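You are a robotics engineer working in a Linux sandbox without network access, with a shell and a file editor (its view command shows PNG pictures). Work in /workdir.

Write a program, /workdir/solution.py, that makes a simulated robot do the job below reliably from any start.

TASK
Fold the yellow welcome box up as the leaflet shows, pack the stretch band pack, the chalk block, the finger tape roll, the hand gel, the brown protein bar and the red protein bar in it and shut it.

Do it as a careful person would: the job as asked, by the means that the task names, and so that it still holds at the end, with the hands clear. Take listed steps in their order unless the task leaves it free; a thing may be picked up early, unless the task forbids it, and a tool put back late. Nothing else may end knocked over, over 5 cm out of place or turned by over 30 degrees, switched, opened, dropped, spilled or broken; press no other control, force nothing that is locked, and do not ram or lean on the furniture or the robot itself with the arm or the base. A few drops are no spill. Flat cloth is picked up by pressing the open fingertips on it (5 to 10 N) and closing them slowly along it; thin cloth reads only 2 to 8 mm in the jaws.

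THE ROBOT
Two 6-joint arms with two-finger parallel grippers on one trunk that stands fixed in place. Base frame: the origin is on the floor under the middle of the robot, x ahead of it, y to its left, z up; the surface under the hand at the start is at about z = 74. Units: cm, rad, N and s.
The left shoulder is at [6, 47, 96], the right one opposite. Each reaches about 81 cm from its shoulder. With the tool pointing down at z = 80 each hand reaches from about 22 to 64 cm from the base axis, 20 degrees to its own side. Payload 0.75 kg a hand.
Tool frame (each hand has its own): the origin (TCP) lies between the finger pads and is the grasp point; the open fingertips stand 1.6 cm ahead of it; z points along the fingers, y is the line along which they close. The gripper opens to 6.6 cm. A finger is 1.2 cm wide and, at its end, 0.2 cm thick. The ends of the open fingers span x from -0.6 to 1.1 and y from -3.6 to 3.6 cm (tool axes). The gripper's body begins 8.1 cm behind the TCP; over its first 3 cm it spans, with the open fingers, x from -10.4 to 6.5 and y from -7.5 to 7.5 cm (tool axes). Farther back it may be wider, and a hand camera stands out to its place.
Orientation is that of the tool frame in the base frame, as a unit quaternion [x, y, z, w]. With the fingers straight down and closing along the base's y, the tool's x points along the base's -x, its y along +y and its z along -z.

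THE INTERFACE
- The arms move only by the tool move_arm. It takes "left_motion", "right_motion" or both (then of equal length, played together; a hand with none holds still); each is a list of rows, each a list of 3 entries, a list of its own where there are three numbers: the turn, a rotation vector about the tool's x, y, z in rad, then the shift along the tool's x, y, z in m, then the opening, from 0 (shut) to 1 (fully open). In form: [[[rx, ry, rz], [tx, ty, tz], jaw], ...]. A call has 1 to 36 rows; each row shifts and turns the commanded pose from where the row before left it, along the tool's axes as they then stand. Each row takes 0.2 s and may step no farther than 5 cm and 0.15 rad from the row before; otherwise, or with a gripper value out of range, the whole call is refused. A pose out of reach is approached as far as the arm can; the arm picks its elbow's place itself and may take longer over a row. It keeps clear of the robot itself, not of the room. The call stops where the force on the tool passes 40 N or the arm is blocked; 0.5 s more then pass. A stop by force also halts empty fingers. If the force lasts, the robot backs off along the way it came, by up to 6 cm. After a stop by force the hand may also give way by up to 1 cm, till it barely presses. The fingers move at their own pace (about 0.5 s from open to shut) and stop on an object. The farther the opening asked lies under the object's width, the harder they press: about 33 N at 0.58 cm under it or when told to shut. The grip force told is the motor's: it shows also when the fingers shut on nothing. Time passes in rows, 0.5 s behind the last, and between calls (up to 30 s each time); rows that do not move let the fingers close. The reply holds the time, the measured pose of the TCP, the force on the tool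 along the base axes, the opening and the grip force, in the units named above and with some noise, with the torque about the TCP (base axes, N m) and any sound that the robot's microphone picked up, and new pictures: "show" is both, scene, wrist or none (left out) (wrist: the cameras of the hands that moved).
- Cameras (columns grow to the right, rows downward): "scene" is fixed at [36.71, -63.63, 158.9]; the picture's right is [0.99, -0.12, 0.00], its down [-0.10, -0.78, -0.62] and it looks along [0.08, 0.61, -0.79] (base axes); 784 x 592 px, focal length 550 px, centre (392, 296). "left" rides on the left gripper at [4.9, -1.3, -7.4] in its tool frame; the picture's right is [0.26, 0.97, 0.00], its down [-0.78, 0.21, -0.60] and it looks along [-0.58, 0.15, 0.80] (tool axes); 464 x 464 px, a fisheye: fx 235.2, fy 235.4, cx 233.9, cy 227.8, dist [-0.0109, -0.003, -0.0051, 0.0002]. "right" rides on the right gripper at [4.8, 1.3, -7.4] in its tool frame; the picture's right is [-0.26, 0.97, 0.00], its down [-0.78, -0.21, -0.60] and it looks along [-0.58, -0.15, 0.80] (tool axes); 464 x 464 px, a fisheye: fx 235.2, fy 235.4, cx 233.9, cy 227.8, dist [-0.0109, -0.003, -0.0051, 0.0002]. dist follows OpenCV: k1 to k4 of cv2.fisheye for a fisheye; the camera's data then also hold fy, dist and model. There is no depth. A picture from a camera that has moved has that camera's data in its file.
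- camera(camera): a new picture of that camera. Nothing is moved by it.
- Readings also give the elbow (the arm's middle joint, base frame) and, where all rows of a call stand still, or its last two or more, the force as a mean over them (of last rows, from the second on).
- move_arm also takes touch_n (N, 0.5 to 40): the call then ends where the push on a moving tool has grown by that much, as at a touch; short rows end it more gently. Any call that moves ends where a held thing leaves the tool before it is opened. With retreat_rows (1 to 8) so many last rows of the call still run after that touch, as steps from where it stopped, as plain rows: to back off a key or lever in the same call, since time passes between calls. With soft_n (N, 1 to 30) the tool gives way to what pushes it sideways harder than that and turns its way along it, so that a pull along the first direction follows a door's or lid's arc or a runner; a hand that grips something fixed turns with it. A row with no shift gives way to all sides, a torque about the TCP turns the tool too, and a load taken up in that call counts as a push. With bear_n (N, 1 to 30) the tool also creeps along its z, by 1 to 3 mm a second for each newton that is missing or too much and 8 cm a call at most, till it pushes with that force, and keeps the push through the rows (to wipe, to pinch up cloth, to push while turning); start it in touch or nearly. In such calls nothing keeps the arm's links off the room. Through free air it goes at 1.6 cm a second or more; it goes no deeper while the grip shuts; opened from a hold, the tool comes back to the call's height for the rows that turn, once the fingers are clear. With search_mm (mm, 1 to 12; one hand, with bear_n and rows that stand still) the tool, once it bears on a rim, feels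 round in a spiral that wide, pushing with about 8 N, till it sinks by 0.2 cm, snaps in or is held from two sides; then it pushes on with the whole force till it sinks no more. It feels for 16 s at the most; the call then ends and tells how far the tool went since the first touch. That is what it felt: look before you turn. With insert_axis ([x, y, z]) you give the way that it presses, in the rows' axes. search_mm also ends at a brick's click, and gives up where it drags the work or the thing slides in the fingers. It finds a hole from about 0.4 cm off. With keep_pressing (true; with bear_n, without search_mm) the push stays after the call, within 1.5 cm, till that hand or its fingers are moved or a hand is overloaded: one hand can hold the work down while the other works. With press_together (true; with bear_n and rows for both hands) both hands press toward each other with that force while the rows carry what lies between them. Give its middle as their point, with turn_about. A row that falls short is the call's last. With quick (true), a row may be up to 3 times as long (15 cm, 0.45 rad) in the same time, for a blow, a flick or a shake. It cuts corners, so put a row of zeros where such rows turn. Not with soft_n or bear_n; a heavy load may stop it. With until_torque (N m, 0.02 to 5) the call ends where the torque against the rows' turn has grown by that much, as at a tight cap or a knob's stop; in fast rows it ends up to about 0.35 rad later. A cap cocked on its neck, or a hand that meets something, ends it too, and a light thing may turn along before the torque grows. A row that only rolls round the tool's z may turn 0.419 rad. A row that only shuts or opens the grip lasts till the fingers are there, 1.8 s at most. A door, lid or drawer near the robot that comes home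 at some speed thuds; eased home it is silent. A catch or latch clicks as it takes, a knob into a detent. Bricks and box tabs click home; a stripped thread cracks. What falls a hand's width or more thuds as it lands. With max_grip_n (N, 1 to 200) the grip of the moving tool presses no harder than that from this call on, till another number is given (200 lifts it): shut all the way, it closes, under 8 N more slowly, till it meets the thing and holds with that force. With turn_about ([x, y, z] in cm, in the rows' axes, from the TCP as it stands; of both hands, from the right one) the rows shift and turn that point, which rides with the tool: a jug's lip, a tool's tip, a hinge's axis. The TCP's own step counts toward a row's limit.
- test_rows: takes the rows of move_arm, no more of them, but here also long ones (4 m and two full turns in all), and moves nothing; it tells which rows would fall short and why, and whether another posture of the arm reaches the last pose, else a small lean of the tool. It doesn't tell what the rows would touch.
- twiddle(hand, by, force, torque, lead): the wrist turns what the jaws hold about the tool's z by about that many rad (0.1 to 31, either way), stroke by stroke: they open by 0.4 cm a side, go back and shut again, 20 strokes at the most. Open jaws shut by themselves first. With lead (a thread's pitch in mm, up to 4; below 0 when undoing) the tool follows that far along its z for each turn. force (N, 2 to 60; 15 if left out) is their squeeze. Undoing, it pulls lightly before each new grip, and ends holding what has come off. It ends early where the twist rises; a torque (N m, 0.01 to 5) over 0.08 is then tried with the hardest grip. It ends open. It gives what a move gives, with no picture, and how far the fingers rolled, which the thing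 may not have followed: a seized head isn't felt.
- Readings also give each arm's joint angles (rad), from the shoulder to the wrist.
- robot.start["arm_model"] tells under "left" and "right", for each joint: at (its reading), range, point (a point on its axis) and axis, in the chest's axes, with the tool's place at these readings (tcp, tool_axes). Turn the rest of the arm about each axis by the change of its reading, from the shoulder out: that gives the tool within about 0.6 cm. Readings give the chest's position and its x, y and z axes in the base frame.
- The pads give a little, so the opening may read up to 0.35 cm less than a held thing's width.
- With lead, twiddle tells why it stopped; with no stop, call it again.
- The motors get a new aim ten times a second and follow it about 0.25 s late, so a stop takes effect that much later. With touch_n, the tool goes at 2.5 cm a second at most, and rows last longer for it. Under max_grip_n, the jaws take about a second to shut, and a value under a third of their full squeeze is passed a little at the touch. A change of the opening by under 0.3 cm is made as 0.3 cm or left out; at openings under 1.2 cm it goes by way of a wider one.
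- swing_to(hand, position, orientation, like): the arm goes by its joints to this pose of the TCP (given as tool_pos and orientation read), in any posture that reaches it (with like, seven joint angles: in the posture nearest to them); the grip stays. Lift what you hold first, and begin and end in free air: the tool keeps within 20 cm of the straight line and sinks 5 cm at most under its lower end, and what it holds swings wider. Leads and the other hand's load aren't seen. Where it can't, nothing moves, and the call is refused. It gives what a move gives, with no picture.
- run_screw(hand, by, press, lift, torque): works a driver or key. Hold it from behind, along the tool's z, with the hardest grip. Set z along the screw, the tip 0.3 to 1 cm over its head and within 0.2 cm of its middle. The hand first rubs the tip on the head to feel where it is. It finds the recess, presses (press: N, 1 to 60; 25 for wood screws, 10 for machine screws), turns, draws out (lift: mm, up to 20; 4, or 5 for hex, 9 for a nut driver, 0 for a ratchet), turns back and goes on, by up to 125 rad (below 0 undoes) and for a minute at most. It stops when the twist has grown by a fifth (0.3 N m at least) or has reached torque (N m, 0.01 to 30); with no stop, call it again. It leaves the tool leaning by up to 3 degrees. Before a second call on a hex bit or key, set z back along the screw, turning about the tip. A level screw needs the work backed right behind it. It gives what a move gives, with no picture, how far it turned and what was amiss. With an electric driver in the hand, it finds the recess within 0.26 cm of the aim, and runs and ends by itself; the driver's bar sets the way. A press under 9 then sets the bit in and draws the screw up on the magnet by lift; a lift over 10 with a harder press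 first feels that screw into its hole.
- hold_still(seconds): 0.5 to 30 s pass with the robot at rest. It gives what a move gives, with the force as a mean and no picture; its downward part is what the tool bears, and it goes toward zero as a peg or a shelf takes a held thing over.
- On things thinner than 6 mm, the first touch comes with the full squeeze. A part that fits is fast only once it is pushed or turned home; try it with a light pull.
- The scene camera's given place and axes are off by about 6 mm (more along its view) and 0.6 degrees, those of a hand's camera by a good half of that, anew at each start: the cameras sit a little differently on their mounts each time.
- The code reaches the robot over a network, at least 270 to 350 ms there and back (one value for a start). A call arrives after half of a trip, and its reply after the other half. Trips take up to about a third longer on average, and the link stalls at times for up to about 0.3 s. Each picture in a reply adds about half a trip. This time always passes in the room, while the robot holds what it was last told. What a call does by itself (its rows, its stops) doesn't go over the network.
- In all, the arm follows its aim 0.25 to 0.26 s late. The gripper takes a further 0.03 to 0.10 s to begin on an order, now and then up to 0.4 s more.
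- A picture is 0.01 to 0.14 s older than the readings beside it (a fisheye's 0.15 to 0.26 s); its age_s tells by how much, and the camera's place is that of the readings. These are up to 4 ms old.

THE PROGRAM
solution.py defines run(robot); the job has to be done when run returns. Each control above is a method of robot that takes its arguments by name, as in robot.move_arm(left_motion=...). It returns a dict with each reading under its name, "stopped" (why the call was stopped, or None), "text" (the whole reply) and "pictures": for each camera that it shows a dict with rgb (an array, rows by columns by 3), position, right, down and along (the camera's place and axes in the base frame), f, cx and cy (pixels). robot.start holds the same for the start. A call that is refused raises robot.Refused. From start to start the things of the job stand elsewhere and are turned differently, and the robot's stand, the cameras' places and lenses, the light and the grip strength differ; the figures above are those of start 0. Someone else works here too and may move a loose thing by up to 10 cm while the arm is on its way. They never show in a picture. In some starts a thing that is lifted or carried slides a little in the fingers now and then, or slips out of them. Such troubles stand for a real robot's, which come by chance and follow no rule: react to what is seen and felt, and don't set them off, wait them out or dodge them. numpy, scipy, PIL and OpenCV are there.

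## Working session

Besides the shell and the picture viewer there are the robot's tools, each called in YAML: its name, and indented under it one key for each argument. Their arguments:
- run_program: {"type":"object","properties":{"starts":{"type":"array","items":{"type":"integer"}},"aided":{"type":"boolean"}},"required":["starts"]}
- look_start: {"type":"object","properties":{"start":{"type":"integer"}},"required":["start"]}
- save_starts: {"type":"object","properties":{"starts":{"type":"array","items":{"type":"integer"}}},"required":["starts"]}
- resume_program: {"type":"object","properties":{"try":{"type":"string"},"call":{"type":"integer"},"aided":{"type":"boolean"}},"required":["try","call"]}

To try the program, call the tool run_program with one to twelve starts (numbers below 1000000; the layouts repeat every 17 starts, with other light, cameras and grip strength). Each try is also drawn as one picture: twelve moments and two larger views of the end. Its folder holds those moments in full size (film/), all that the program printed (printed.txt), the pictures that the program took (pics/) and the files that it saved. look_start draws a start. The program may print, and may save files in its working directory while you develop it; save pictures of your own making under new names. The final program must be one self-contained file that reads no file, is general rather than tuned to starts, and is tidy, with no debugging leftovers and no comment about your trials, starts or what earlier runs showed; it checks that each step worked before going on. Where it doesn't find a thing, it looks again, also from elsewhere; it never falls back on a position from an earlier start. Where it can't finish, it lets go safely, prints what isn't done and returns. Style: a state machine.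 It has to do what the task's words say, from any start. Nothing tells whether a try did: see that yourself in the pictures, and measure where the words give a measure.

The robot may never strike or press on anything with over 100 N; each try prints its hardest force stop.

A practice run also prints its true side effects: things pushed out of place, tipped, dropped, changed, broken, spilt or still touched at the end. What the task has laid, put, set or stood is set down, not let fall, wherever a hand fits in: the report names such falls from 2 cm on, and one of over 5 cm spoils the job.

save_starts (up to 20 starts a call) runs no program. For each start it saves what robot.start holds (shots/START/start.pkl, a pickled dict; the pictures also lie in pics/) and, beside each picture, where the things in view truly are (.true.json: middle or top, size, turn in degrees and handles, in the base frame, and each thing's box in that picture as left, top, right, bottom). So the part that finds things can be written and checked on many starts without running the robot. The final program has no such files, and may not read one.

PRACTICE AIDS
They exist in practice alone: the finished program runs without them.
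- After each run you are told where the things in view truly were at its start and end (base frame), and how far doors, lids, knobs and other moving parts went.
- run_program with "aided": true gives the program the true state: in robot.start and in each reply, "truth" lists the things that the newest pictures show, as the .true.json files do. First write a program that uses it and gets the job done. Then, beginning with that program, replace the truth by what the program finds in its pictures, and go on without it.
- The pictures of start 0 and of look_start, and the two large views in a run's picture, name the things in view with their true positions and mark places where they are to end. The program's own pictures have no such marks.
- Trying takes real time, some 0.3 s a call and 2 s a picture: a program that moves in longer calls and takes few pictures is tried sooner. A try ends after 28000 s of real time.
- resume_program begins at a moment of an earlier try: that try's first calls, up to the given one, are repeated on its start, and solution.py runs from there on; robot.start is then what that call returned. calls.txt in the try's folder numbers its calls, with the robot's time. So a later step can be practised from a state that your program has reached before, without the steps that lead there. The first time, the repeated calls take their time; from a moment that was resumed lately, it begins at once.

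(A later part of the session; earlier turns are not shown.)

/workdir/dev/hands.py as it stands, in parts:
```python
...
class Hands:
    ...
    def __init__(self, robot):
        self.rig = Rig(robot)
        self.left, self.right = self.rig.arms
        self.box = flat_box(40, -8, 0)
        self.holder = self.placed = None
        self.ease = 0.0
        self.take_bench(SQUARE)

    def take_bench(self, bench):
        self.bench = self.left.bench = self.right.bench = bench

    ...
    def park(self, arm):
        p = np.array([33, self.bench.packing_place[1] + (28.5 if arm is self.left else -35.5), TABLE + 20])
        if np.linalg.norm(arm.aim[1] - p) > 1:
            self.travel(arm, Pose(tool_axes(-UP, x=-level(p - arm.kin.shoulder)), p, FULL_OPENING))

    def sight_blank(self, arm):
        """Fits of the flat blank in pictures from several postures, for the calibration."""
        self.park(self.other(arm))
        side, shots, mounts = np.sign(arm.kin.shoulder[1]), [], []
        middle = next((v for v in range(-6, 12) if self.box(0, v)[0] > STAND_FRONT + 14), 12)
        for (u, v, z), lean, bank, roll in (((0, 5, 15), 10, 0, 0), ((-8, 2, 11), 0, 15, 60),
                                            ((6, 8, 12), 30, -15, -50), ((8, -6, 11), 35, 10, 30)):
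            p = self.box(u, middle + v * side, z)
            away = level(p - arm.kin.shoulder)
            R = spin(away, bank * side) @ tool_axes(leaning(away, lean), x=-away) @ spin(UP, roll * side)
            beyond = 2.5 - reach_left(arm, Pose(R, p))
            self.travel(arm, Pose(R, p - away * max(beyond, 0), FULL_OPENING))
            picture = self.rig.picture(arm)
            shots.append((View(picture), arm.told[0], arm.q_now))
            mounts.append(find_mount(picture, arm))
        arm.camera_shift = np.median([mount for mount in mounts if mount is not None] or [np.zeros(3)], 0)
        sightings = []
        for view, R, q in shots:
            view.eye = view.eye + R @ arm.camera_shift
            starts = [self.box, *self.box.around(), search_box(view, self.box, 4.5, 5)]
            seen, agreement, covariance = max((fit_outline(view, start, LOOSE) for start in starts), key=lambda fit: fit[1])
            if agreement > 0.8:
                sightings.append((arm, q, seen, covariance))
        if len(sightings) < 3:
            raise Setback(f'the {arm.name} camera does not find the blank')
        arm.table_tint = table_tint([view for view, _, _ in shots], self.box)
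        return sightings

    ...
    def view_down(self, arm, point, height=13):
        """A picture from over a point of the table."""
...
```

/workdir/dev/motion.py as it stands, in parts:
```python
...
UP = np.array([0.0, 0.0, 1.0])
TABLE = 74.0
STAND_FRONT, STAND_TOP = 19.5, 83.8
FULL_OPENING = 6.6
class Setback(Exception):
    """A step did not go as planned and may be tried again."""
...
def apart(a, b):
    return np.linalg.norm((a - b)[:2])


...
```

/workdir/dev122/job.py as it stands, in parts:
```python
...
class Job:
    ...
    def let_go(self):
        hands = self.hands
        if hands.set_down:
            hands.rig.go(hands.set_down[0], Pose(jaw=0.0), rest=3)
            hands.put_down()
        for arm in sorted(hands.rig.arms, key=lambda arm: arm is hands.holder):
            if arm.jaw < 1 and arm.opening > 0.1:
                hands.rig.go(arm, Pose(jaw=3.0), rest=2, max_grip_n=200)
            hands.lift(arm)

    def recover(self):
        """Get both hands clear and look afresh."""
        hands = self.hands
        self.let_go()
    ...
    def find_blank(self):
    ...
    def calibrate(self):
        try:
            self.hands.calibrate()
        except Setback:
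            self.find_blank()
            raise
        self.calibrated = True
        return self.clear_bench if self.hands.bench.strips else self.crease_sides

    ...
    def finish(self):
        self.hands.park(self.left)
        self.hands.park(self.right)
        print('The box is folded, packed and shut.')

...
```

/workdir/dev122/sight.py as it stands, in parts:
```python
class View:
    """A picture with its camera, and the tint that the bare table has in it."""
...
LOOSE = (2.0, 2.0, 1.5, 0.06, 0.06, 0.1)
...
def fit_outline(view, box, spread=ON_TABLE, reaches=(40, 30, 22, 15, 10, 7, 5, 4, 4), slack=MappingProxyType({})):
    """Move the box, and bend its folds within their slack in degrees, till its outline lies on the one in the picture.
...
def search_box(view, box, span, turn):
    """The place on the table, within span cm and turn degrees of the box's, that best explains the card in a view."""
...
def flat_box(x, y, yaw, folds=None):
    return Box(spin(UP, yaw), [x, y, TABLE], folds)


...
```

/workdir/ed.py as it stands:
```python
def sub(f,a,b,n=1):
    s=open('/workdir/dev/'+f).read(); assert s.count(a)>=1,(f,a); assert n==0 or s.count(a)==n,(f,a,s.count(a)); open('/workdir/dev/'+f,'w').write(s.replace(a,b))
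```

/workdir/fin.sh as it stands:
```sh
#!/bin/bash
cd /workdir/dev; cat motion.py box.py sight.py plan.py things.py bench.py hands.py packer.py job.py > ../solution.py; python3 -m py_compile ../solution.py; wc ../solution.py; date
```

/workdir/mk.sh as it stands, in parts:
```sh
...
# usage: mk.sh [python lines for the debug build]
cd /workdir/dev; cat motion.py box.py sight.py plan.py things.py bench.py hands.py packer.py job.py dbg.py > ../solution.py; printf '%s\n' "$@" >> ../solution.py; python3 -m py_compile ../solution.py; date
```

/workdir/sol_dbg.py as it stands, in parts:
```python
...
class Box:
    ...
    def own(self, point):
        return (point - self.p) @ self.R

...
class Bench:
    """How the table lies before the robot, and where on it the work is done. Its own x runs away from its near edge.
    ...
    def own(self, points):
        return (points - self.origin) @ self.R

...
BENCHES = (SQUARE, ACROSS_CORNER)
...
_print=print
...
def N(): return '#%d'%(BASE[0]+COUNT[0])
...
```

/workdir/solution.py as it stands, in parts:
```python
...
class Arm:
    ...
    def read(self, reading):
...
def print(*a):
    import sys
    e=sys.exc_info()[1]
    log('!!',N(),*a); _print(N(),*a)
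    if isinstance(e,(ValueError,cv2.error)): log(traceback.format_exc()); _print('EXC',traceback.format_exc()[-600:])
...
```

```bash
cd /workdir && for r in 23 40 57 74 91 108; do echo == $r; sed -n '/MARK crease_lid_flaps /,/MARK raise_back/p' runs/125_start$r/dbg.txt | grep 'start_flap\|choose set_to' | cut -c1-130 | awk '/choose/{printf "\n%s |", $0; next} {match($0,/d \[[^]]*\] F \[[^]]*\]/); s=substr($0,RSTART,RLENGTH); gsub(/ +/," ",s); printf " %s", s}' | cut -c1-330; echo; done
```

```text
== 23

#437   choose set_to_work [1, 10, 0, 1, 14, 34, -90, 0] [0.93 1.53] 1.3s | d [-0.08 0.11 0.22] F [-3. -3. 2.] d [-0.05 0.14 0.11] F [-1. -1. 3.] d [0.11 0.06 0.04] F [-6. -8. 3.] d [ 0.1 0.01 -0.05] F [ -9. -14. 8.] d [0.45 0.28 0.29] F [-10. -16. 8.] d [0.09 0.22 0.06] F [ 2. 2. -3.]
#468   choose set_to_work [-1.8, 10, 0, 1, 10, 34, -30, 0] [3.18 1.86] 0.6s | d [0.12 0.12 0.33] F [-3. -3. 1.] d [-0.22 -0.08 -0.05] F [ 1. -2. 17.] d [0. 0. 0.] F [2. 2. 4.]
#484   choose set_to_work [-1.8, 10, 0, 1, 10, 34, -30, 0] [3.18 1.92] 0.6s | d [0.06 0.2 0.41] F [-3. -2. 2.] d [-0.18 -0.16 -0.03] F [-3. -2. 18.] d [0. 0. 0.] F [ 2. -1. 4.]
#500   choose set_to_work [-1.8, 10, 0, 1, 10, 34, -30, 0] [3.18 1.92] 0.5s | d [0.12 0.14 0. ] F [-3. -4. 3.] d [0.28 0.4 0.01] F [1. 0. 6.] d [0.21 0.03 0.04] F [ -6. -11. 5.] d [ 0.19 -0.04 -0.01] F [ -9. -19. 20.] d [ 0.23 0.03 -0.11] F [-10. -20. 6.] d [0. 0.09 0.01] F [ 3. 4. -2.]
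#518   choose set_to_work [1.8, 15, 5, 1, 51, 10, 0, 15] [1.92 1.04] 18.1s | d [-0.01 0.02 -0.03] F [-4. 7. 3.] d [ 0.02 -0.18 -0.02] F [-1. 4. 5.] d [-0.17 0.04 -0.01] F [-5. 15. 6.] d [-0.16 0.05 0.02] F [-0. 17. 14.] d [ 0.05 0.26 -0.61] F [-4. 25. 3.] d [ 0.04 -0.01 -0.2 ] F [ 6. -8. -3.]

== 40

#428   choose set_to_work [1, 10, 0, 1, 14, 40, 0, 0] [0.7  0.72] 0.8s | d [-0.12 0.08 -0.03] F [-2. -2. 3.] d [-0.09 0.09 0.13] F [-4. -7. 23.] d [ 0.06 -0.1 0.07] F [ -6. -12. 7.] d [ 0.06 -0.02 0.03] F [-12. -18. 19.] d [0.19 0.03 0.07] F [-10. -19. 8.] d [-0.09 0.06 0.06] F [ 3. 3. -3.]
#459   choose set_to_work [-1.8, 10, 0, 1, 10, 34, -30, 0] [3.18 1.79] 0.5s | d [-0.26 0.31 0.02] F [-2. -3. 2.] d [ 0.14 -0.12 0.16] F [-5. -4. 12.] d [ 0.18 -0.07 0.03] F [ -6. -11. 6.] d [ 0.16 -0.06 0.03] F [ -8. -19. 17.] d [ 0.13 -0.11 -0.15] F [ -8. -20. 6.] d [-0.05 -0.07 -0.08] F [ 2. 3. -4.]
#478   choose set_to_work [1.8, 10, 10, 1, 50, 16, 0, 15] [2.2 0.5] 16.8s | d [0.12 0.25 0.23] F [-4. 7. 3.] d [-0.02 -0.11 0.12] F [-4. 8. 9.] d [-0.09 0.04 0.03] F [-4. 16. 4.] d [-0.13 0.04 0.05] F [-2. 22. 16.] d [ 0.02 0.38 -0.66] F [-4. 26. 3.] d [0.17 0.11 0.1 ] F [ 5. -7. -4.]

== 57

#434   choose set_to_work [1, 10, 0, 1, 14, 34, -90, 0] [1.11 1.46] 1.7s | d [0.04 0.03 0.14] F [-2. -2. 2.] d [0.1 0.16 0.1 ] F [-2. -5. 10.] d [ 0.14 -0.17 0.02] F [ -6. -11. 5.] d [ 0.15 -0.05 -0. ] F [-12. -17. 16.] d [ 0.32 -0. 0.01] F [-11. -19. 7.] d [ 0.08 0.08 -0.02] F [ 3. 3. -3.]
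#465   choose set_to_work [-1.8, 10, 0, 1, 10, 34, -30, 0] [3.18 1.99] 0.5s | d [-0.05 0.18 0.1 ] F [-2. -3. 2.] d [-0.08 0.16 0.08] F [-2. -3. 13.] d [ 0.11 -0.08 -0.01] F [ -7. -14. 9.] d [ 0.1 -0.01 0. ] F [ -8. -21. 20.] d [ 0.07 -0.1 -0.18] F [ -8. -20. 5.] d [-0.01 0.05 -0.04] F [ 3. 4. -3.]
#483   choose set_to_work [1.8, 10, 10, 1, 50, 16, 0, 15] [2.   0.45] 16.9s | d [-0.31 0.01 0.04] F [-4. 7. 2.] d [0.11 0.02 0.02] F [-5. 7. 7.] d [0.17 0.08 0.05] F [-5. 17. 8.] d [ 0.01 -0.02 0.08] F [-2. 20. 14.] d [ 0.15 0.25 -0.39] F [-2. 22. 3.] d [-0.03 -0.06 -0.08] F [ 4. -8. -4.]

== 74

#503   choose set_to_work [1, 10, 0, 1, 14, 40, 0, 0] [0.54 0.72] 0.9s | d [-0. 0.32 0.06] F [-3. -2. 3.] d [0.14 0.11 0.01] F [-2. -1. 11.] d [-0.26 -0.73 -0.04] F [-10. -19. 26.] d [-0.05 -0.33 -0.01] F [-16. -20. 25.] d [0.65 0.27 0.08] F [-11. -16. 5.] d [ 0.08 0.07 -0.08] F [ 2. 3. -2.]
#534   choose set_to_work [-1.8, 10, 0, 1, 10, 34, -30, 0] [3.18 2.04] 0.5s | d [-0.07 0.28 0.23] F [-3. -4. 2.] d [0.15 0.2 0. ] F [-1. -1. 14.] d [ 0.17 -0.32 0.01] F [ -7. -14. 15.] d [ 0.11 -0.15 0.01] F [ -8. -20. 21.] d [ 0.23 0.16 -0.14] F [ -6. -18. 5.] d [-0.03 0.1 -0.1 ] F [ 4. 4. -4.]
#553   choose set_to_work [1.8, 10, 10, 1, 51, 16, 0, 15] [1.84 0.54] 18.3s | d [0.02 0.19 0.16] F [-4. 7. 2.] d [-0.09 0.23 -0.15] F [-3. 5. 6.] d [-0.24 0.08 0.05] F [-6. 16. 6.] d [-0.28 0.08 0.07] F [-3. 21. 15.] d [-0.09 0.42 -0.55] F [-4. 26. 4.] d [0.02 0.08 0.06] F [ 5. -8. -5.]

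== 91

#424   choose set_to_work [1, 10, 0, 1, 14, 40, 0, 0] [0.79 0.72] 1.1s | d [ 0.07 -0.02 -0. ] F [-1. -1. 2.] d [0.1 0.04 0.12] F [-2. -3. 13.] d [-0.32 -0.9 -0.05] F [-13. -20. 22.] d [0. 0. 0.] F [-0. -0. 4.]
#439   choose set_to_work [1, 10, 0, 1, 14, 34, -90, 0] [1.04 1.45] 1.3s | d [0.13 0.09 0.18] F [-2. -1. 2.] d [0.31 0.27 0.13] F [ 1. -2. 5.] d [ 0.2 -0.12 0.02] F [ -7. -10. 2.] d [ 0.15 -0.04 0. ] F [-13. -16. 11.] d [0.39 0.03 0.08] F [-13. -19. 8.] d [0.08 0.03 0.06] F [ 4. 3. -3.]
#471   choose set_to_work [-1.8, 10, 0, 1, 10, 34, -30, 0] [3.18 1.88] 0.5s | d [0.03 0.16 0.12] F [-2. -3. 2.] d [0.1 0.2 0.16] F [-2. -3. 11.] d [ 0.14 -0.04 0. ] F [ -6. -12. 7.] d [ 0.12 -0.03 -0.03] F [ -8. -19. 13.] d [ 0.14 0.02 -0.08] F [ -9. -19. 7.] d [ 0.06 0.07 -0.06] F [ 4. 2. -4.]
#489   choose set_to_work [1.8, 10, 10, 1, 50, 16, 0, 15] [1.92 0.44] 17.3s | d [-0.15 0.15 0.04] F [-4. 7. 2.] d [-0.32 0.22 -0.04] F [-4. 6. 8.] d [-0.18 0.15 0.04] F [-5. 15. 7.] d [-0.22 0.08 0.07] F [-1. 19. 16.] d [-0.03 0.48 -0.76] F [-3. 25. 4.] d [ 0.05 -0.04 -0.07] F [ 6. -7. -3.]

== 108

#427   choose set_to_work [1, 10, 0, 1, 14, 40, 0, 0] [0.78 0.72] 1.1s | d [0.01 0.18 0.02] F [-2. -3. 2.] d [0.18 0.33 0.06] F [-1. -2. 7.] d [ 0.09 -0.18 -0.02] F [ -8. -12. 9.] d [ 0.12 -0.06 -0.01] F [-10. -18. 16.] d [ 0.23 -0.03 0.06] F [-12. -19. 8.] d [ 0.06 0.21 -0.05] F [ 3. 2. -2.]
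#459   choose set_to_work [-1.8, 10, 0, 1, 11, 34, -30, 0] [3.18 1.78] 0.5s | d [-0.1 -0.08 -0.24] F [-3. -3. 2.] d [-0.04 0.05 0.04] F [-7. -8. 20.] d [-0.19 -0.96 -0.03] F [-11. -21. 19.] d [-0.06 -0.44 0.02] F [ -8. -22. 24.] d [ 0.03 0.36 -0.06] F [ -6. -16. 3.] d [-0.04 -0.04 -0.23] F [ 4. 3. -4.]
#477   choose set_to_work [1.8, 10, 10, 1, 50, 16, 0, 15] [1.86 0.45] 17.7s | d [0.09 0.27 0.28] F [-4. 6. 2.] d [-0.06 -0.11 0.02] F [-4. 7. 8.] d [-0.11 0.07 0.02] F [-4. 15. 6.] d [-0.1 0.03 0.06] F [-0. 19. 13.] d [ 0.01 0.3 -0.38] F [-4. 24. 3.] d [ 0.03 -0.11 0.13] F [ 4. -8. -4.]
```

```bash
cd /workdir && cat dev/sight.py
```

```text
class View:
    """A picture with its camera, and the tint that the bare table has in it."""

    def __init__(self, picture, table=(0, 0, 0)):
        self.rgb, self.table = np.asarray(picture['rgb']), table
        self.eye = np.array(picture['position'], float)
        self.R = Rotation.from_matrix(np.stack([picture[k] for k in ('right', 'down', 'along')], 1)).as_matrix()
        self.focal = np.array([picture['f'], picture.get('fy', picture['f'])])
        self.centre = np.array([picture['cx'], picture['cy']])
        self.lens = picture['dist'] if picture.get('model') == 'fisheye' else None
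        self.smooth = cv2.GaussianBlur(self.rgb.astype(np.float32), (0, 0), 0.8)
        self.light = self.smooth[..., :2].mean(-1)

    @cached_property
    def tint(self):
        """How much redder, bluer and lighter than the table each pixel is, as logarithms."""
        r, g, b = np.moveaxis(np.log(self.smooth + 4), -1, 0)
        return np.stack([r - g, b - g, g], -1) - np.float32(self.table)

    @cached_property
    def card(self):
        """+1 where a pixel shows card, -1 where it shows something else, 0 where it is too dark to tell."""
        r, g, b = np.moveaxis(self.smooth, -1, 0) + 1
        yellow = np.clip((0.52 - b / self.light.clip(1)) / 0.1, -1, 1)
        yellow = np.minimum(yellow, np.clip((0.19 - np.abs(g / r - 0.8)) / 0.05, -1, 1))
        return (yellow * np.clip((self.light - 45) / 25, 0, 1)).astype(np.float32)

    def bend(self, angle):
        return angle * (1 + sum(k * angle ** (2 * n + 2) for n, k in enumerate(self.lens)))

    def project(self, points):
        d = (points - self.eye) @ self.R
        r = np.maximum(np.linalg.norm(d[..., :2], axis=-1), 1e-9)
        if self.lens is None:
            scale = 1 / np.maximum(d[..., 2], 1e-3)
        else:
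            scale = self.bend(np.minimum(np.arctan2(r, d[..., 2]), 1.5)) / r
        return self.centre + self.focal * d[..., :2] * scale[..., None]

    def rays(self, pixels):
        xy = (pixels - self.centre) / self.focal
        r = np.maximum(np.linalg.norm(xy, axis=-1), 1e-9)
        angle = np.arctan(r) if self.lens is None else np.minimum(r, 1.4)
        for _ in range(0 if self.lens is None else 5):
            angle = np.minimum(angle + r - self.bend(angle), 1.5)
        return np.concatenate([xy * (np.sin(angle) / r)[..., None], np.cos(angle)[..., None]], -1) @ self.R.T

    def shows(self, pixels, margin=4):
        inside = ((pixels > margin) & (pixels < np.array(self.light.shape[::-1]) - margin)).all(-1)
        return inside if self.lens is None else inside & (np.linalg.norm(pixels - self.centre, axis=-1) < 245 - margin)

    def past_stand(self, points):
        """Whether the robot's stand leaves the way to each point free."""
        rise = np.clip((STAND_TOP - points[..., 2]) / np.maximum(self.eye[2] - points[..., 2], 0.1), 0, 1)
        return points[..., 0] + np.minimum((self.eye[0] - points[..., 0]) * rise, 0) > STAND_FRONT

    @staticmethod
    def sample(image, pixels):
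        pixels = pixels.astype(np.float32)
        return cv2.remap(image, pixels[..., 0], pixels[..., 1], cv2.INTER_LINEAR)


def table_tint(views, box):
    """The bare table's tint around the box."""
    around = np.array([box(u, v) for u in np.arange(-20, 20) for v in np.arange(-30, 25)])[None]
    tints = []
    for view in views:
        pixels = view.project(around)
        bare = (view.sample(view.card, pixels) < -0.9) & (view.sample(view.light, pixels) > 80)
        tints.append(view.sample(view.tint, pixels)[bare & view.shows(pixels) & view.past_stand(around)])
    return np.median(np.vstack(tints), 0)


def outline_in(view, box):
    """The points of the box's outline that a view shows against its surroundings, and the panels they belong to."""
    frames = box.frames
    points, outward = [], []
    for name, (R, t) in frames.items():
        flat, normals, _ = EDGES[name]
        facing = np.sign(((view.eye - t) @ R)[2] - CARD / 2)
        points.append((flat + UP * facing * CARD / 2) @ R.T + t)
        outward.append(normals @ R.T)
    points, outward = np.vstack(points), np.vstack(outward)
    along = np.vstack([np.cross(EDGES[name][1], UP) @ R.T for name, (R, t) in frames.items()])
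    pixels = view.project(points)
    tangent = view.project(points + along * 0.05) - pixels
    size = np.linalg.norm(tangent, axis=1).clip(1e-6)
    normal = tangent[:, ::-1] * [1, -1] / size[:, None]
    normal *= np.sign(((view.project(points + outward * 0.05) - pixels) * normal).sum(1))[:, None]
    keep = view.shows(pixels) & view.past_stand(points)
    for offset, covered in ((7, False), (3, False), (-5, True)):
        keep &= np.isfinite(box.depth(view.eye, view.rays(pixels + normal * offset))) == covered
    return points[keep], pixels[keep], normal[keep], np.minimum(size[keep] / 0.4, 1.5), EDGE_OWNERS[keep]


def match_outline(view, pixels, normal, reach):
    """How far along each normal the card ends in the picture, and how clearly."""
    width = max(3, reach // 3)
    steps = np.arange(-reach - width, reach + width + 1)
    line = pixels[:, None] + normal[:, None] * steps[:, None]
    profile = view.sample(view.card, line) * view.shows(line, 0)
    total = np.c_[np.zeros(len(pixels)), np.cumsum(profile, 1)]
    at = np.arange(width, len(steps) - width)
    inside, outside = (total[:, at] - total[:, at - width]) / width, (total[:, at + width + 1] - total[:, at + 1]) / width
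    score = (inside - outside) / 2
    best = np.argmax(score - 0.25 * (steps[at] / reach) ** 2, 1).clip(1, len(at) - 2)
    rows = np.arange(len(pixels))
    before, here, after = (score[rows, best + k] for k in (-1, 0, 1))
    fine = np.clip(0.5 * (before - after) / np.minimum(before - 2 * here + after, -1e-3), -0.5, 0.5)
    return steps[at][best] + fine, np.clip((here - 0.55) / 0.25, 0, 1)


LOOSE = (2.0, 2.0, 1.5, 0.06, 0.06, 0.1)
ON_TABLE = (2.0, 2.0, 0.1, 0.004, 0.004, 0.15)


def fit_outline(view, box, spread=ON_TABLE, reaches=(40, 30, 22, 15, 10, 7, 5, 4, 4), slack=MappingProxyType({})):
    """Move the box, and bend its folds within their slack in degrees, till its outline lies on the one in the picture.

    Also gives the share of the outline that agrees, and the covariance."""
    prior = np.r_[spread, np.radians(list(slack.values()))]
    moved = np.zeros(len(prior))
    for reach in reaches:
        points, pixels, normal, size, owners = outline_in(view, box)
        if len(points) < 10:
            return box, 0.0, np.diag(prior ** 2)
        miss, clear = match_outline(view, pixels, normal, reach)
        slope = np.stack([((view.project(points + e * 0.01) - pixels) * normal).sum(1) for e in np.eye(3)], 1) / 0.01
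        bends = [np.cross(points - Hinge(box, name).middle, slope) @ Hinge(box, name).axis * np.isin(owners, carried_by(name))
                 for name in slack]
        J, step = np.column_stack([slope, np.cross(points - box.p, slope), *bends]), np.zeros(len(prior))
        for scale in (reach, reach / 2, reach / 4):
            weight = clear * size / (1 + ((miss - J @ step) / scale) ** 2) ** 2 / (8 * scale ** 2)
            H = J.T @ (J * weight[:, None]) + np.diag(prior ** -2)
            step = np.linalg.solve(H, J.T @ (weight * miss) - moved / prior ** 2)
        moved += step
        box = Box(rot(step[3:6]) @ box.R, box.p + step[:3], box.folds)
        box = box.folded({name: box.folds[name] + bend for name, bend in zip(slack, np.degrees(step[6:]))})
    seen = np.abs(view.sample(view.card, (pixels - normal * 5)[None]) * view.sample(view.card, (pixels + normal * 5)[None]))[0] > 0.5
    agree = (clear > 0.3) & (np.abs(miss) < 2.5)
    return box, (agree & seen).sum() / max(seen.sum(), 10), np.linalg.inv(H)


def silhouette(view, box, names):
    mask = np.zeros(view.light.shape, np.uint8)
    for name, face in product(names, (-1, 1)):
        R, t = box.frames[name]
        pixels = view.project((EDGES[name][0] + UP * face * CARD * 0.4) @ R.T + t)
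        cv2.fillPoly(mask, [np.round(pixels * 8).astype(np.int32)], 1, shift=3)
    return mask


def measure_fold(view, box, name):
    """The fold's angle that best explains the picture; where the picture cannot tell, the one nearest to the model's."""
    moving = carried_by(name)
    open_ground = view.card * (1 - silhouette(view, box, set(PANELS) - set(moving)))
    least, angles = min(box.folds[name], 0.0), box.folds[name] + np.arange(-120, 121, 1.5)
    angles = angles[(angles > least - 1.5) & (angles < 104)]
    scores = [(open_ground * silhouette(view, box.folded({name: angle}), moving)).sum() for angle in angles]
    return max(least, angles[np.argmax(scores - 5 * np.abs(angles - box.folds[name]))])


def search_box(view, box, span, turn):
    """The place on the table, within span cm and turn degrees of the box's, that best explains the card in a view."""
    inside, outside = [], []
    for name, (R, t) in box.frames.items():
        points, normals, crease = (part[::4] for part in EDGES[name])
        if PANELS[name].width > 2:
            inside.append((points - normals * 1.1) @ R.T + t)
            outside.append((points + normals * 1.3)[~crease] @ R.T + t)
    inside, outside = np.vstack(inside), np.vstack(outside)
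    bare = outside[~np.isfinite(box.depth(view.eye, outside - view.eye))]
    steps = np.arange(-span, span + 0.1, 1.5)
    shifts = np.stack(np.meshgrid(steps, steps, [0.0]), -1).reshape(-1, 1, 3)
    best, best_score = box, -np.inf
    for angle in np.arange(-turn, turn + 0.1, 5):
        score = np.zeros(len(shifts))
        for points, sign in ((inside, 1), (bare, -1)):
            pixels = view.project(box.p + (points - box.p) @ spin(UP, angle).T + shifts)
            score += sign * ((view.sample(view.card, pixels) + 0.3) * view.shows(pixels)).mean(1)
        if score.max() > best_score:
            best, best_score = flat_box(*(box.p + shifts[np.argmax(score), 0])[:2], box.yaw + angle, box.folds), score.max()
    return best


FINGER_END = np.array([[1.16, 1.03, 0.1], [0.95, 0.0, 1.6], [-0.1, 0.0, 1.6], [-0.61, 0.13, 0.1]])


def find_mount(picture, arm):
    """How far the hand camera sits from its given place (tool axes), told by the open fingertips; None if unseen."""
    view = View(picture)
    R, p = arm.told
    view.eye, view.R = (view.eye - p) @ R, R.T @ view.R
    light = cv2.GaussianBlur(view.rgb.max(-1).astype(np.float32), (0, 0), 0.7) + 20
    shifts = np.stack(np.meshgrid(*[np.arange(-28, 28.1, 0.5)] * 2), -1).reshape(-1, 1, 2)
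    slopes, found = [], []
    for side in (-1, 1):
        corners = (FINGER_END + [0, arm.opening / 2, 0]) * [1, side, 1]
        points = np.vstack([np.linspace(a, b, 10)[1:-1] for a, b in zip(corners[:-1], corners[1:])])
        pixels = view.project(points)
        along = view.project(points + np.repeat(np.diff(corners, axis=0), 8, 0) * 0.01) - pixels
        normal = along[:, ::-1] * [-side, side] / np.linalg.norm(along, axis=1)[:, None]
        outside, inside = (view.sample(light, pixels + shifts + normal * k) for k in (1.2, -1.2))
        contrast = (outside - inside).mean(1)
        best = np.argmax(contrast)
        if np.percentile(np.log(outside[best] / inside[best]), 20) < 0.3:
            return None
        found.append(shifts[best, 0])
        slopes.append(np.stack([(view.project(points - e * 0.1) - pixels).mean(0) / 0.1 for e in np.eye(3)], 1))
    return np.linalg.lstsq(np.vstack(slopes), np.concatenate(found), rcond=None)[0]


def flat_box(x, y, yaw, folds=None):
    return Box(spin(UP, yaw), [x, y, TABLE], folds)


def calibrate(arms, sightings, box):
    """Joint offsets and camera turns from fits (arm, joint angles, box, covariance) of the blank lying still."""
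    spread = np.r_[np.tile(np.radians([0.9, 0.6, 0.6, 2.5, 2.0, 2.5, 0.35, 0.35, 0.35]), 2), 5, 5, 20]
    weights = [np.linalg.cholesky(np.linalg.inv(C / 4 + np.diag([0.06] * 3 + [0.002] * 3) ** 2)).T
               for _, _, _, C in sightings]

    def misses(x):
        x = x * spread
        true = flat_box(box.p[0] + x[18], box.p[1] + x[19], box.yaw + x[20])
        out = [x / spread]
        for (arm, q, seen, _), weight in zip(sightings, weights):
            own = x[9 * arms.index(arm):][:9]
            (R0, p0), (R1, p1) = arm.kin.forward(q), arm.kin.forward(q + own[:6])
            turn = R0 @ rot(own[6:]).T @ R1.T
            out.append(weight @ np.r_[seen.p - p0 - turn @ (true.p - p1), rotvec(seen.R @ true.R.T @ turn.T)])
        return np.concatenate(out)

    best = least_squares(misses, np.zeros(21), loss='soft_l1')
    if best.cost > 60:
        raise Setback('the pictures of the blank do not agree')
    x = best.x * spread
    for k, arm in enumerate(arms):
        arm.offset, arm.camera_turn = x[9 * k:9 * k + 6], rot(x[9 * k + 6:9 * k + 9])
    return flat_box(box.p[0] + x[18], box.p[1] + x[19], box.yaw + x[20])
```

```bash
cd /workdir && python3 - <<'P'
from ed import sub
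sub('job.py','''        hands = self.hands
        view = View(self.robot.camera(camera='scene')['pictures']['scene'])
        found = search_box(view, flat_box(40, -8, 0), 27, 180)
        box, agreement, _ = fit_outline(view, found, (2, 2, 0.3, 0.01, 0.01, 0.15), (12, 9, 7, 5, 4, 4))
        if agreement < 0.45:
            hands.park(self.left)
            hands.park(self.right)
            raise Setback('the blank is not to be seen')
        hands.box = flat_box(*box.p[:2], box.yaw)
        hands.take_bench(min(BENCHES, key=lambda bench: apart(bench.own(box.p), Bench.MIDDLE)))
        return self.calibrate
''','''        hands = self.hands
        for view in hands.wide_views():
            box = find_flat_box(view)
            if box:
                hands.box = box
                hands.take_bench(min(BENCHES, key=lambda bench: apart(bench.own(box.p), Bench.MIDDLE)))
                return self.calibrate
        raise Setback('the blank is not to be seen')
''')
sub('job.py','''        self.hands.park(self.left)
        self.hands.park(self.right)
''','''        self.hands.park_both()
''',2)
sub('hands.py','''    def sight_blank(self, arm):''','''    def park_both(self):
        for arm in self.rig.arms:
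            self.park(arm)

    def wide_views(self):
        """The fixed camera's picture, another with the hands out of its way, and then one from each hand."""
        for _ in range(2):
            yield View(self.rig.robot.camera(camera='scene')['pictures']['scene'])
            self.park_both()
        for arm, aside in zip(self.rig.arms, (8, -12)):
            yield self.view_down(arm, Bench.MIDDLE - U * 10 + V * aside, 22)

    def sight_blank(self, arm):''')
sub('sight.py','''FINGER_END = ''','''def find_flat_box(view):
    """The flat blank, wherever it lies before the robot; None if the view does not show it."""
    found = search_box(view, flat_box(*WORK_AREA, 0), 27, 180)
    if view.lens is None:
        (box, agreement, _), needed = fit_outline(view, found, (2, 2, 0.3, 0.01, 0.01, 0.15), (12, 9, 7, 5, 4, 4)), 0.45
    else:
        (box, agreement, _), needed = fit_outline(view, found, LOOSE), 0.8
    return flat_box(*box.p[:2], box.yaw) if agreement > needed else None


FINGER_END = ''')
sub('hands.py',"self.box = flat_box(40, -8, 0)","self.box = flat_box(*WORK_AREA, 0)")
sub('motion.py',"TABLE = 74.0\n","TABLE, WORK_AREA = 74.0, (40.0, -8.0)\n")
P
cat > /tmp/s.py <<'P'
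def SCRIPT(job):
    h=job.hands
    for v in h.wide_views():
        b=find_flat_box(v); _print(N(), b and (b.p[:2].round(1), round(b.yaw,1)))
P
./mk.sh "$(cat /tmp/s.py)"
```

```text
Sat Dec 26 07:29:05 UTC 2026
```

run_program:
  starts: [6,3,11]
  aided: true

```text
start 6: the program ran to its end; ended at 38 s after 13 calls; force stops 0; side effects: none; picture: runs/126_start6/film.png
truly, at the start (base frame, cm): yellow welcome box middle [27.8, -27.5, 74.1], turned 130.0 degrees; stretch band pack middle [58.0, 0.4, 75.0], turned -52.0 degrees; yellow welcome box inside top [27.7, -27.6, 74.3], turned 130.0 degrees; chalk block middle [53.7, -7.7, 75.1], turned -145.0 degrees; finger tape roll middle [64.0, -9.6, 75.2], turned -128.0 degrees; hand gel middle [52.1, -18.4, 75.0], turned -43.0 degrees; brown protein bar middle [38.8, -1.3, 74.9], turned -34.0 degrees; red protein bar middle [45.5, 1.5, 74.9], turned -38.0 degrees; yellow welcome box left side middle [36.4, -37.7, 74.1], turned to 0.0 degrees (shut 90.0, open 0.0); yellow welcome box left front ear middle [45.0, -30.5, 74.1], turned to -0.0 degrees (shut 90.0, open 0.0); box leaflet middle [59.5, -46.1, 87.3], turned -146.0 degrees; yellow welcome box left back ear middle [27.8, -45.0, 74.1], turned to 0.0 degrees (shut 90.0, open 0.0); yellow welcome box front wall middle [36.5, -20.1, 74.1], turned to -0.0 degrees (shut 90.0, open 0.0); yellow welcome box right front ear middle [27.8, -10.0, 74.1], turned to -0.0 degrees (shut 90.0, open 0.0); yellow welcome box back wall middle [19.0, -34.8, 74.1], turned to -0.0 degrees (shut 90.0, open 0.0); yellow welcome box wall top middle [38.9, -18.1, 74.1], turned to -0.0 degrees (shut 90.0, open 0.0)
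truly, at the end (base frame, cm): yellow welcome box middle [27.8, -27.5, 74.1], turned 130.0 degrees; stretch band pack middle [58.0, 0.4, 75.0], turned -52.0 degrees; yellow welcome box inside top [27.7, -27.6, 74.3], turned 130.0 degrees; chalk block middle [53.7, -7.7, 75.1], turned -145.0 degrees; finger tape roll middle [64.0, -9.6, 75.2], turned -128.0 degrees; hand gel middle [52.1, -18.4, 75.0], turned -43.0 degrees; brown protein bar middle [38.8, -1.3, 74.9], turned -34.0 degrees; red protein bar middle [45.5, 1.5, 74.9], turned -38.0 degrees; yellow welcome box inner wall middle [41.2, -16.2, 74.1], turned to -0.0 degrees (shut 90.0, open 0.0); yellow welcome box wall top middle [38.9, -18.1, 74.1], turned to -0.0 degrees (shut 90.0, open 0.0); yellow welcome box right front ear middle [27.8, -10.0, 74.1], turned to -0.0 degrees (shut 90.0, open 0.0); yellow welcome box front wall middle [36.5, -20.1, 74.1], turned to -0.0 degrees (shut 90.0, open 0.0); yellow welcome box right side middle [19.1, -17.2, 74.1], turned to 0.0 degrees (shut 90.0, open 0.0); yellow welcome box left front ear middle [45.0, -30.5, 74.1], turned to -0.0 degrees (shut 90.0, open 0.0); yellow welcome box left side middle [36.4, -37.7, 74.1], turned to 0.0 degrees (shut 90.0, open 0.0); yellow welcome box back wall middle [19.0, -34.8, 74.1], turned to -0.0 degrees (shut 90.0, open 0.0)
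truly, parts that move: yellow welcome box left side turns from 90 (shut) to 0 (open) degrees: 0 at the start, 0 to 0 on the way, 0 at the end; yellow welcome box left front ear turns from 90 (shut) to 0 (open) degrees: -0 at the start, -0 to -0 on the way, -0 at the end; yellow welcome box left back ear turns from 90 (shut) to 0 (open) degrees: 0 at the start, 0 to 0 on the way, 0 at the end; yellow welcome box front wall turns from 90 (shut) to 0 (open) degrees: -0 at the start, -0 to -0 on the way, -0 at the end; yellow welcome box right front ear turns from 90 (shut) to 0 (open) degrees: -0 at the start, -0 to -0 on the way, -0 at the end; yellow welcome box back wall turns from 90 (shut) to 0 (open) degrees: -0 at the start, -0 to -0 on the way, -0 at the end; yellow welcome box wall top turns from 90 (shut) to 0 (open) degrees: -0 at the start, -0 to -0 on the way, -0 at the end; yellow welcome box inner wall turns from 90 (shut) to 0 (open) degrees: -0 at the start, -0 to -0 on the way, -0 at the end
#1 (array([ 27.1, -30. ]), np.float64(-49.4))
#8 (array([ 27.1, -30. ]), np.float64(-49.4))
#10 (array([ 27.3, -26.8]), np.float64(-52.2))
#13 (array([ 28.9, -27.1]), np.float64(-47.7))

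start 3: the program ran to its end; ended at 38 s after 13 calls; force stops 0; side effects: none; picture: runs/126_start3/film.png
truly, at the start (base frame, cm): yellow welcome box middle [48.1, -2.6, 74.1], turned -173.0 degrees; stretch band pack middle [48.2, 34.0, 75.0], turned -4.0 degrees; yellow welcome box inside top [48.2, -2.8, 74.3], turned -173.0 degrees; chalk block middle [46.3, 25.7, 75.1], turned -90.0 degrees; finger tape roll middle [58.4, 33.1, 75.2], turned -111.0 degrees; hand gel middle [54.7, 25.3, 75.0], turned 11.0 degrees; brown protein bar middle [35.7, 26.8, 74.9], turned 11.0 degrees; red protein bar middle [36.2, 33.7, 74.9], turned -3.0 degrees; yellow welcome box right front ear middle [33.4, 6.9, 74.1], turned to -0.0 degrees (shut 90.0, open 0.0); yellow welcome box right side middle [34.8, -4.3, 74.1], turned to 0.0 degrees (shut 90.0, open 0.0); yellow welcome box right back ear middle [36.3, -15.5, 74.1], turned to 0.0 degrees (shut 90.0, open 0.0); yellow welcome box front wall middle [46.7, 8.7, 74.1], turned to -0.0 degrees (shut 90.0, open 0.0); yellow welcome box wall top middle [46.3, 11.8, 74.1], turned to -0.0 degrees (shut 90.0, open 0.0); yellow welcome box inner wall middle [45.9, 14.8, 74.1], turned to -0.0 degrees (shut 90.0, open 0.0); small yellow plate middle [56.5, 40.5, 78.6], turned 0.0 degrees; medium green plate middle [56.5, 44.9, 79.6], turned 0.0 degrees
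truly, at the end (base frame, cm): yellow welcome box middle [48.1, -2.6, 74.1], turned -173.0 degrees; stretch band pack middle [48.2, 34.0, 75.0], turned -4.0 degrees; yellow welcome box inside top [48.2, -2.8, 74.3], turned -173.0 degrees; chalk block middle [46.3, 25.7, 75.1], turned -90.0 degrees; finger tape roll middle [58.4, 33.1, 75.2], turned -111.0 degrees; hand gel middle [54.7, 25.3, 75.0], turned 11.0 degrees; brown protein bar middle [35.7, 26.8, 74.9], turned 11.0 degrees; red protein bar middle [36.2, 33.7, 74.9], turned -3.0 degrees; yellow welcome box right back ear middle [36.3, -15.5, 74.1], turned to 0.0 degrees (shut 90.0, open 0.0); yellow welcome box right side middle [34.8, -4.3, 74.1], turned to 0.0 degrees (shut 90.0, open 0.0); yellow welcome box back wall middle [49.6, -13.9, 74.1], turned to -0.0 degrees (shut 90.0, open 0.0); yellow welcome box right lid wing middle [38.7, -26.6, 74.1], turned to 0.0 degrees (shut 90.0, open 0.0); star collar middle [45.5, 46.0, 74.9], turned -56.0 degrees; dumbbell bar middle [36.5, 52.0, 76.1], turned 89.0 degrees; yellow welcome box right front ear middle [33.4, 6.9, 74.1], turned to -0.0 degrees (shut 90.0, open 0.0); yellow welcome box inner wall middle [45.9, 14.8, 74.1], turned to -0.0 degrees (shut 90.0, open 0.0)
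truly, parts that move: yellow welcome box right front ear turns from 90 (shut) to 0 (open) degrees: -0 at the start, -0 to -0 on the way, -0 at the end; yellow welcome box right side turns from 90 (shut) to 0 (open) degrees: 0 at the start, 0 to 0 on the way, 0 at the end; yellow welcome box right back ear turns from 90 (shut) to 0 (open) degrees: 0 at the start, 0 to 0 on the way, 0 at the end; yellow welcome box front wall turns from 90 (shut) to 0 (open) degrees: -0 at the start, -0 to -0 on the way, -0 at the end; yellow welcome box wall top turns from 90 (shut) to 0 (open) degrees: -0 at the start, -0 to -0 on the way, -0 at the end; yellow welcome box inner wall turns from 90 (shut) to 0 (open) degrees: -0 at the start, -0 to -0 on the way, -0 at the end; yellow welcome box right lid wing turns from 90 (shut) to 0 (open) degrees: 0 at the start, 0 to 0 on the way, 0 at the end; yellow welcome box lid turns from 90 (shut) to 0 (open) degrees: 0 at the start, 0 to 0 on the way, 0 at the end
#1 (array([47. , -2.5]), np.float64(7.4))
#8 (array([47. , -2.6]), np.float64(7.3))
#10 (array([49.4, -2.2]), np.float64(6.5))
#13 (array([49.1, -2.6]), np.float64(7.2))

start 11: the program ran to its end; ended at 39 s after 13 calls; force stops 0; side effects: none; picture: runs/126_start11/film.png
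truly, at the start (base frame, cm): yellow welcome box middle [41.0, -3.5, 74.1], turned 167.0 degrees; stretch band pack middle [49.1, 32.9, 75.0], turned 14.0 degrees; yellow welcome box inside top [41.0, -3.7, 74.3], turned 167.0 degrees; chalk block middle [47.5, 22.2, 75.1], turned -65.0 degrees; finger tape roll middle [59.7, 35.1, 75.2], turned -83.0 degrees; hand gel middle [57.9, 25.6, 75.0], turned 10.0 degrees; brown protein bar middle [33.8, 22.7, 74.9], turned 10.0 degrees; red protein bar middle [34.6, 33.3, 74.9], turned 13.0 degrees; yellow welcome box right side middle [28.0, -0.4, 74.1], turned to 0.0 degrees (shut 90.0, open 0.0); yellow welcome box right front ear middle [30.6, 10.6, 74.1], turned to -0.0 degrees (shut 90.0, open 0.0); small yellow plate middle [56.5, 40.5, 78.6], turned 0.0 degrees; star collar middle [45.5, 46.0, 74.9], turned -56.0 degrees; medium green plate middle [56.5, 44.9, 79.6], turned 0.0 degrees; yellow welcome box right back ear middle [25.4, -11.3, 74.1], turned to 0.0 degrees (shut 90.0, open 0.0); large red plate middle [56.5, 49.3, 80.3], turned 0.0 degrees; dumbbell bar middle [36.5, 52.0, 76.1], turned 89.0 degrees
truly, at the end (base frame, cm): yellow welcome box middle [41.0, -3.5, 74.1], turned 167.0 degrees; stretch band pack middle [49.1, 32.9, 75.0], turned 14.0 degrees; yellow welcome box inside top [41.0, -3.7, 74.3], turned 167.0 degrees; chalk block middle [47.5, 22.2, 75.1], turned -65.0 degrees; finger tape roll middle [59.7, 35.1, 75.2], turned -83.0 degrees; hand gel middle [57.9, 25.6, 75.0], turned 10.0 degrees; brown protein bar middle [33.8, 22.7, 74.9], turned 10.0 degrees; red protein bar middle [34.6, 33.3, 74.9], turned 13.0 degrees; yellow welcome box back wall middle [38.4, -14.6, 74.1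], turned to -0.0 degrees (shut 90.0, open 0.0); yellow welcome box right back ear middle [25.4, -11.3, 74.1], turned to 0.0 degrees (shut 90.0, open 0.0); yellow welcome box right side middle [28.0, -0.4, 74.1], turned to 0.0 degrees (shut 90.0, open 0.0); yellow welcome box lid middle [35.8, -25.2, 74.1], turned to 0.0 degrees (shut 90.0, open 0.0); star collar middle [45.5, 46.0, 74.9], turned -56.0 degrees; dumbbell bar middle [36.5, 52.0, 76.1], turned 89.0 degrees; yellow welcome box right lid wing middle [23.7, -22.7, 74.1], turned to 0.0 degrees (shut 90.0, open 0.0); yellow welcome box left back ear middle [51.4, -17.6, 74.1], turned to 0.0 degrees (shut 90.0, open 0.0)
truly, parts that move: yellow welcome box right side turns from 90 (shut) to 0 (open) degrees: 0 at the start, 0 to 0 on the way, 0 at the end; yellow welcome box right front ear turns from 90 (shut) to 0 (open) degrees: -0 at the start, -0 to -0 on the way, -0 at the end; yellow welcome box right back ear turns from 90 (shut) to 0 (open) degrees: 0 at the start, 0 to 0 on the way, 0 at the end; yellow welcome box front wall turns from 90 (shut) to 0 (open) degrees: -0 at the start, -0 to -0 on the way, -0 at the end; yellow welcome box inner wall turns from 90 (shut) to 0 (open) degrees: -0 at the start, -0 to -0 on the way, -0 at the end; yellow welcome box lid flap turns from 90 (shut) to 0 (open) degrees: 0 at the start, 0 to 0 on the way, 0 at the end; yellow welcome box lid turns from 90 (shut) to 0 (open) degrees: 0 at the start, 0 to 0 on the way, 0 at the end; yellow welcome box right lid wing turns from 90 (shut) to 0 (open) degrees: 0 at the start, 0 to 0 on the way, 0 at the end
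#1 (array([40.7, -3.9]), np.float64(-13.4))
#8 (array([40.8, -3.9]), np.float64(-13.5))
#10 (array([39.8, -3.2]), np.float64(-15.9))
#13 (array([40., -4.]), np.float64(-13.3))
```

```bash
cd /workdir && python3 - <<'P'
from ed import sub
sub('job.py','''        for view in hands.wide_views():
            box = find_flat_box(view)
            if box:
                hands.box = box
                hands.take_bench(min(BENCHES, key=lambda bench: apart(bench.own(box.p), Bench.MIDDLE)))
                return self.calibrate
        raise Setback('the blank is not to be seen')
''','''        hands.seek_blank()
        hands.take_bench(min(BENCHES, key=lambda bench: apart(bench.own(hands.box.p), Bench.MIDDLE)))
        return self.calibrate
''')
sub('job.py',"            self.find_blank()\n","            self.hands.seek_blank()\n")
sub('hands.py','''    def sight_blank(self, arm):''','''    def seek_blank(self):
        box = next(filter(None, map(find_flat_box, self.wide_views())), None)
        if box is None:
            raise Setback('the blank is not to be seen')
        self.box = box

    def sight_blank(self, arm):''')
P
./fin.sh; awk 'length>125{print FILENAME":"FNR": "length": "$0}' dev/{motion,box,sight,plan,things,bench,hands,packer,job}.py | cut -c1-190
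cat > unused.py <<'P'
import ast,re,collections
src=open('solution.py').read(); t=ast.parse(src)
names=collections.Counter(re.findall(r'[A-Za-z_]\w*',re.sub(r'""".*?"""','',src,flags=re.S)))
for n in ast.walk(t):
    if isinstance(n,(ast.FunctionDef,ast.ClassDef)) and names[n.name]<2: print('unused def',n.name)
    if isinstance(n,(ast.Import,ast.ImportFrom)):
        for a in n.names:
            if names[a.asname or a.name]<2: print('unused import',a.name)
    if isinstance(n,ast.Name) and isinstance(n.ctx,ast.Store) and names[n.id]<2: print('unused name',n.id)
    if isinstance(n,ast.Attribute) and isinstance(n.ctx,ast.Store) and names[n.attr]<2: print('unused attr',n.attr)
    if isinstance(n,ast.FunctionDef):
        loads={x.id for x in ast.walk(n) if isinstance(x,ast.Name) and isinstance(x.ctx,ast.Load)}
        for x in ast.walk(n):
            if isinstance(x,ast.Name) and isinstance(x.ctx,ast.Store) and x.id not in loads and x.id!='_': print('unused local',n.name,x.id)
        for a in n.args.args:
            if a.arg not in loads and a.arg not in('self','_'): print('unused arg',n.name,a.arg)
        if n.args.args and n.args.args[0].arg=='self' and 'self' not in loads: print('no self',n.name)
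P
python3 unused.py
```

```text
  2139  12813 106385 ../solution.py
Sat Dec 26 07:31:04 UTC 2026
dev/motion.py:215: 127:             n = 1 + int(max(np.linalg.norm(p1 - p0) / step, np.linalg.norm(w) / turn, np.linalg.norm((load1 - load0)[:3]) / 6))
dev/box.py:42: 133:             [(10.21, -14.7), (12.05, -15.4), (13.1, -16.6), (14.05, -18.15), (14.88, -20.2), (14.88, -27.9), (10.21, -29.9)]) * flip)
dev/sight.py:131: 126:         bends = [np.cross(points - Hinge(box, name).middle, slope) @ Hinge(box, name).axis * np.isin(owners, carried_by(name))
dev/sight.py:141: 133:     seen = np.abs(view.sample(view.card, (pixels - normal * 5)[None]) * view.sample(view.card, (pixels + normal * 5)[None]))[0] > 0.5
dev/things.py:28: 128:     blobs = [blob for blob in cv2.findContours(mask, cv2.RETR_EXTERNAL, cv2.CHAIN_APPROX_NONE)[0] if cv2.contourArea(blob) > 60]
dev/things.py:76: 131:                        * np.linalg.norm(points - view.eye, axis=1) / view.focal[0] for view, distance in zip(self.views, maps)], 0)
dev/hands.py:184: 126:         The card follows only a share {arm: traction} of a finger's way, so the fingers go farther. Gives the shares found."""
dev/hands.py:214: 137:         return {arm: np.clip(((self.box(*spots[arm]) - start(*spots[arm])) @ stroke + 3 * traction[arm]) / (stroke @ stroke + 3), 0.4, 1)
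dev/hands.py:238: 127:         goals = [flat_box(*self.bench.turning_place)] if self.bench.turning_place and abs(goal.yaw - self.box.yaw) > 50 else []
dev/hands.py:286: 127:         """Bring a hand over the start of its work, and press a flat panel down with the other where unease(point) is least."""
dev/hands.py:465: 134:             poses.append(with_tip_at(R, jaw, outer, front.point(along, 4.3, angle, 0.3), front.radial(angle + 90) * 3 * (angle > 50)))
dev/hands.py:475: 130:             return ([self.roll_pose(arm, along, lean, total, 5) for total in np.linspace(self.box.folds['front'] - 8, 180, count)]
dev/hands.py:476: 132:                     + [self.roll_pose(arm, along, lean, *how) for how in ((160, 0), (140, -1), (155, 0.4), (170, 0.4), (185, 0.4))])
dev/hands.py:479: 133:                                   lambda point, along, _: np.abs((point - self.box(along, 0)) @ self.box.R) @ [1 / 8, 1 / 25, 0], 31)
dev/hands.py:490: 129:         """With the jaws astride the front wall: squeeze the inner wall upright, and let it slip down in an ever lighter grip."""
dev/hands.py:497: 129:             self.rig.go(arm, Pose(p=p, jaw=arm.opening + 0.35 * (arm.jaw == 0), load=np.r_[-UP * 12, 0, 0, 0]), rest=2, step=0.4)
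dev/hands.py:540: 127:         """Poses in which the shut fingers push on the lid's outside, for back wall and lid angles and depths from its edge."""
dev/hands.py:571: 141:         way = self.lid_poses(arm, [(10, 0, 1), (20, 2, 1.5), (30, 5, 2.5), (45, 8, 3.5), (60, 10, 6), (75, 12, 8), (88, 13, 8), (90, 17, 8)])
dev/hands.py:593: 126:         """One hand brings the lid over; the other takes it by its corner and leads the tuck flap in behind the front wall."""
dev/hands.py:599: 143:         way = self.lid_poses(rear, [(low, 0, 2.5), (45, 8, 3.5), (60, 18, 5), (75, 28, 6), (86, 38, 7), (90, 48, 7), (90, 55, 8), (90, 61, 8)])
dev/hands.py:605: 129:         self.go(front, self.behind(raised(brace, 3), -5), self.behind(raised(corner, 3), -9), self.behind(raised(corner, 3), -2))
dev/packer.py:24: 128:         """Where to look for a thing, in the box's axes: in front of the box, around and in it, and on the way to the strips."""
dev/packer.py:70: 126:         pair = min(pairs, key=lambda pair: apart(pair[0].p, pair[1].p) + (pair[0].misfit + pair[1].misfit) / 10, default=None)
dev/packer.py:146: 131:             return (abs(lean - 10) / 40 + roll / 3 + (roll > 1.6) / 2 + flip / 360 - play * 1.4 + abs(shift) / 2.5 + 2 * lengthwise
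dev/packer.py:149: 136:         options = product(range(0, 360, thing.symmetry), (0, 180), range(-30, 36, 5), (0, 12, 22) if goal else (0,), (1.5, 0.8), shifts)
dev/packer.py:197: 133:         """Put a thing that hangs askew in the jaws back where it first lay; if it is held on edge, the hand tilts to tip it over."""
unused def __call__
no self pressing
no self edge_pose
no self seen_again
no self room_beside
no self slide
```

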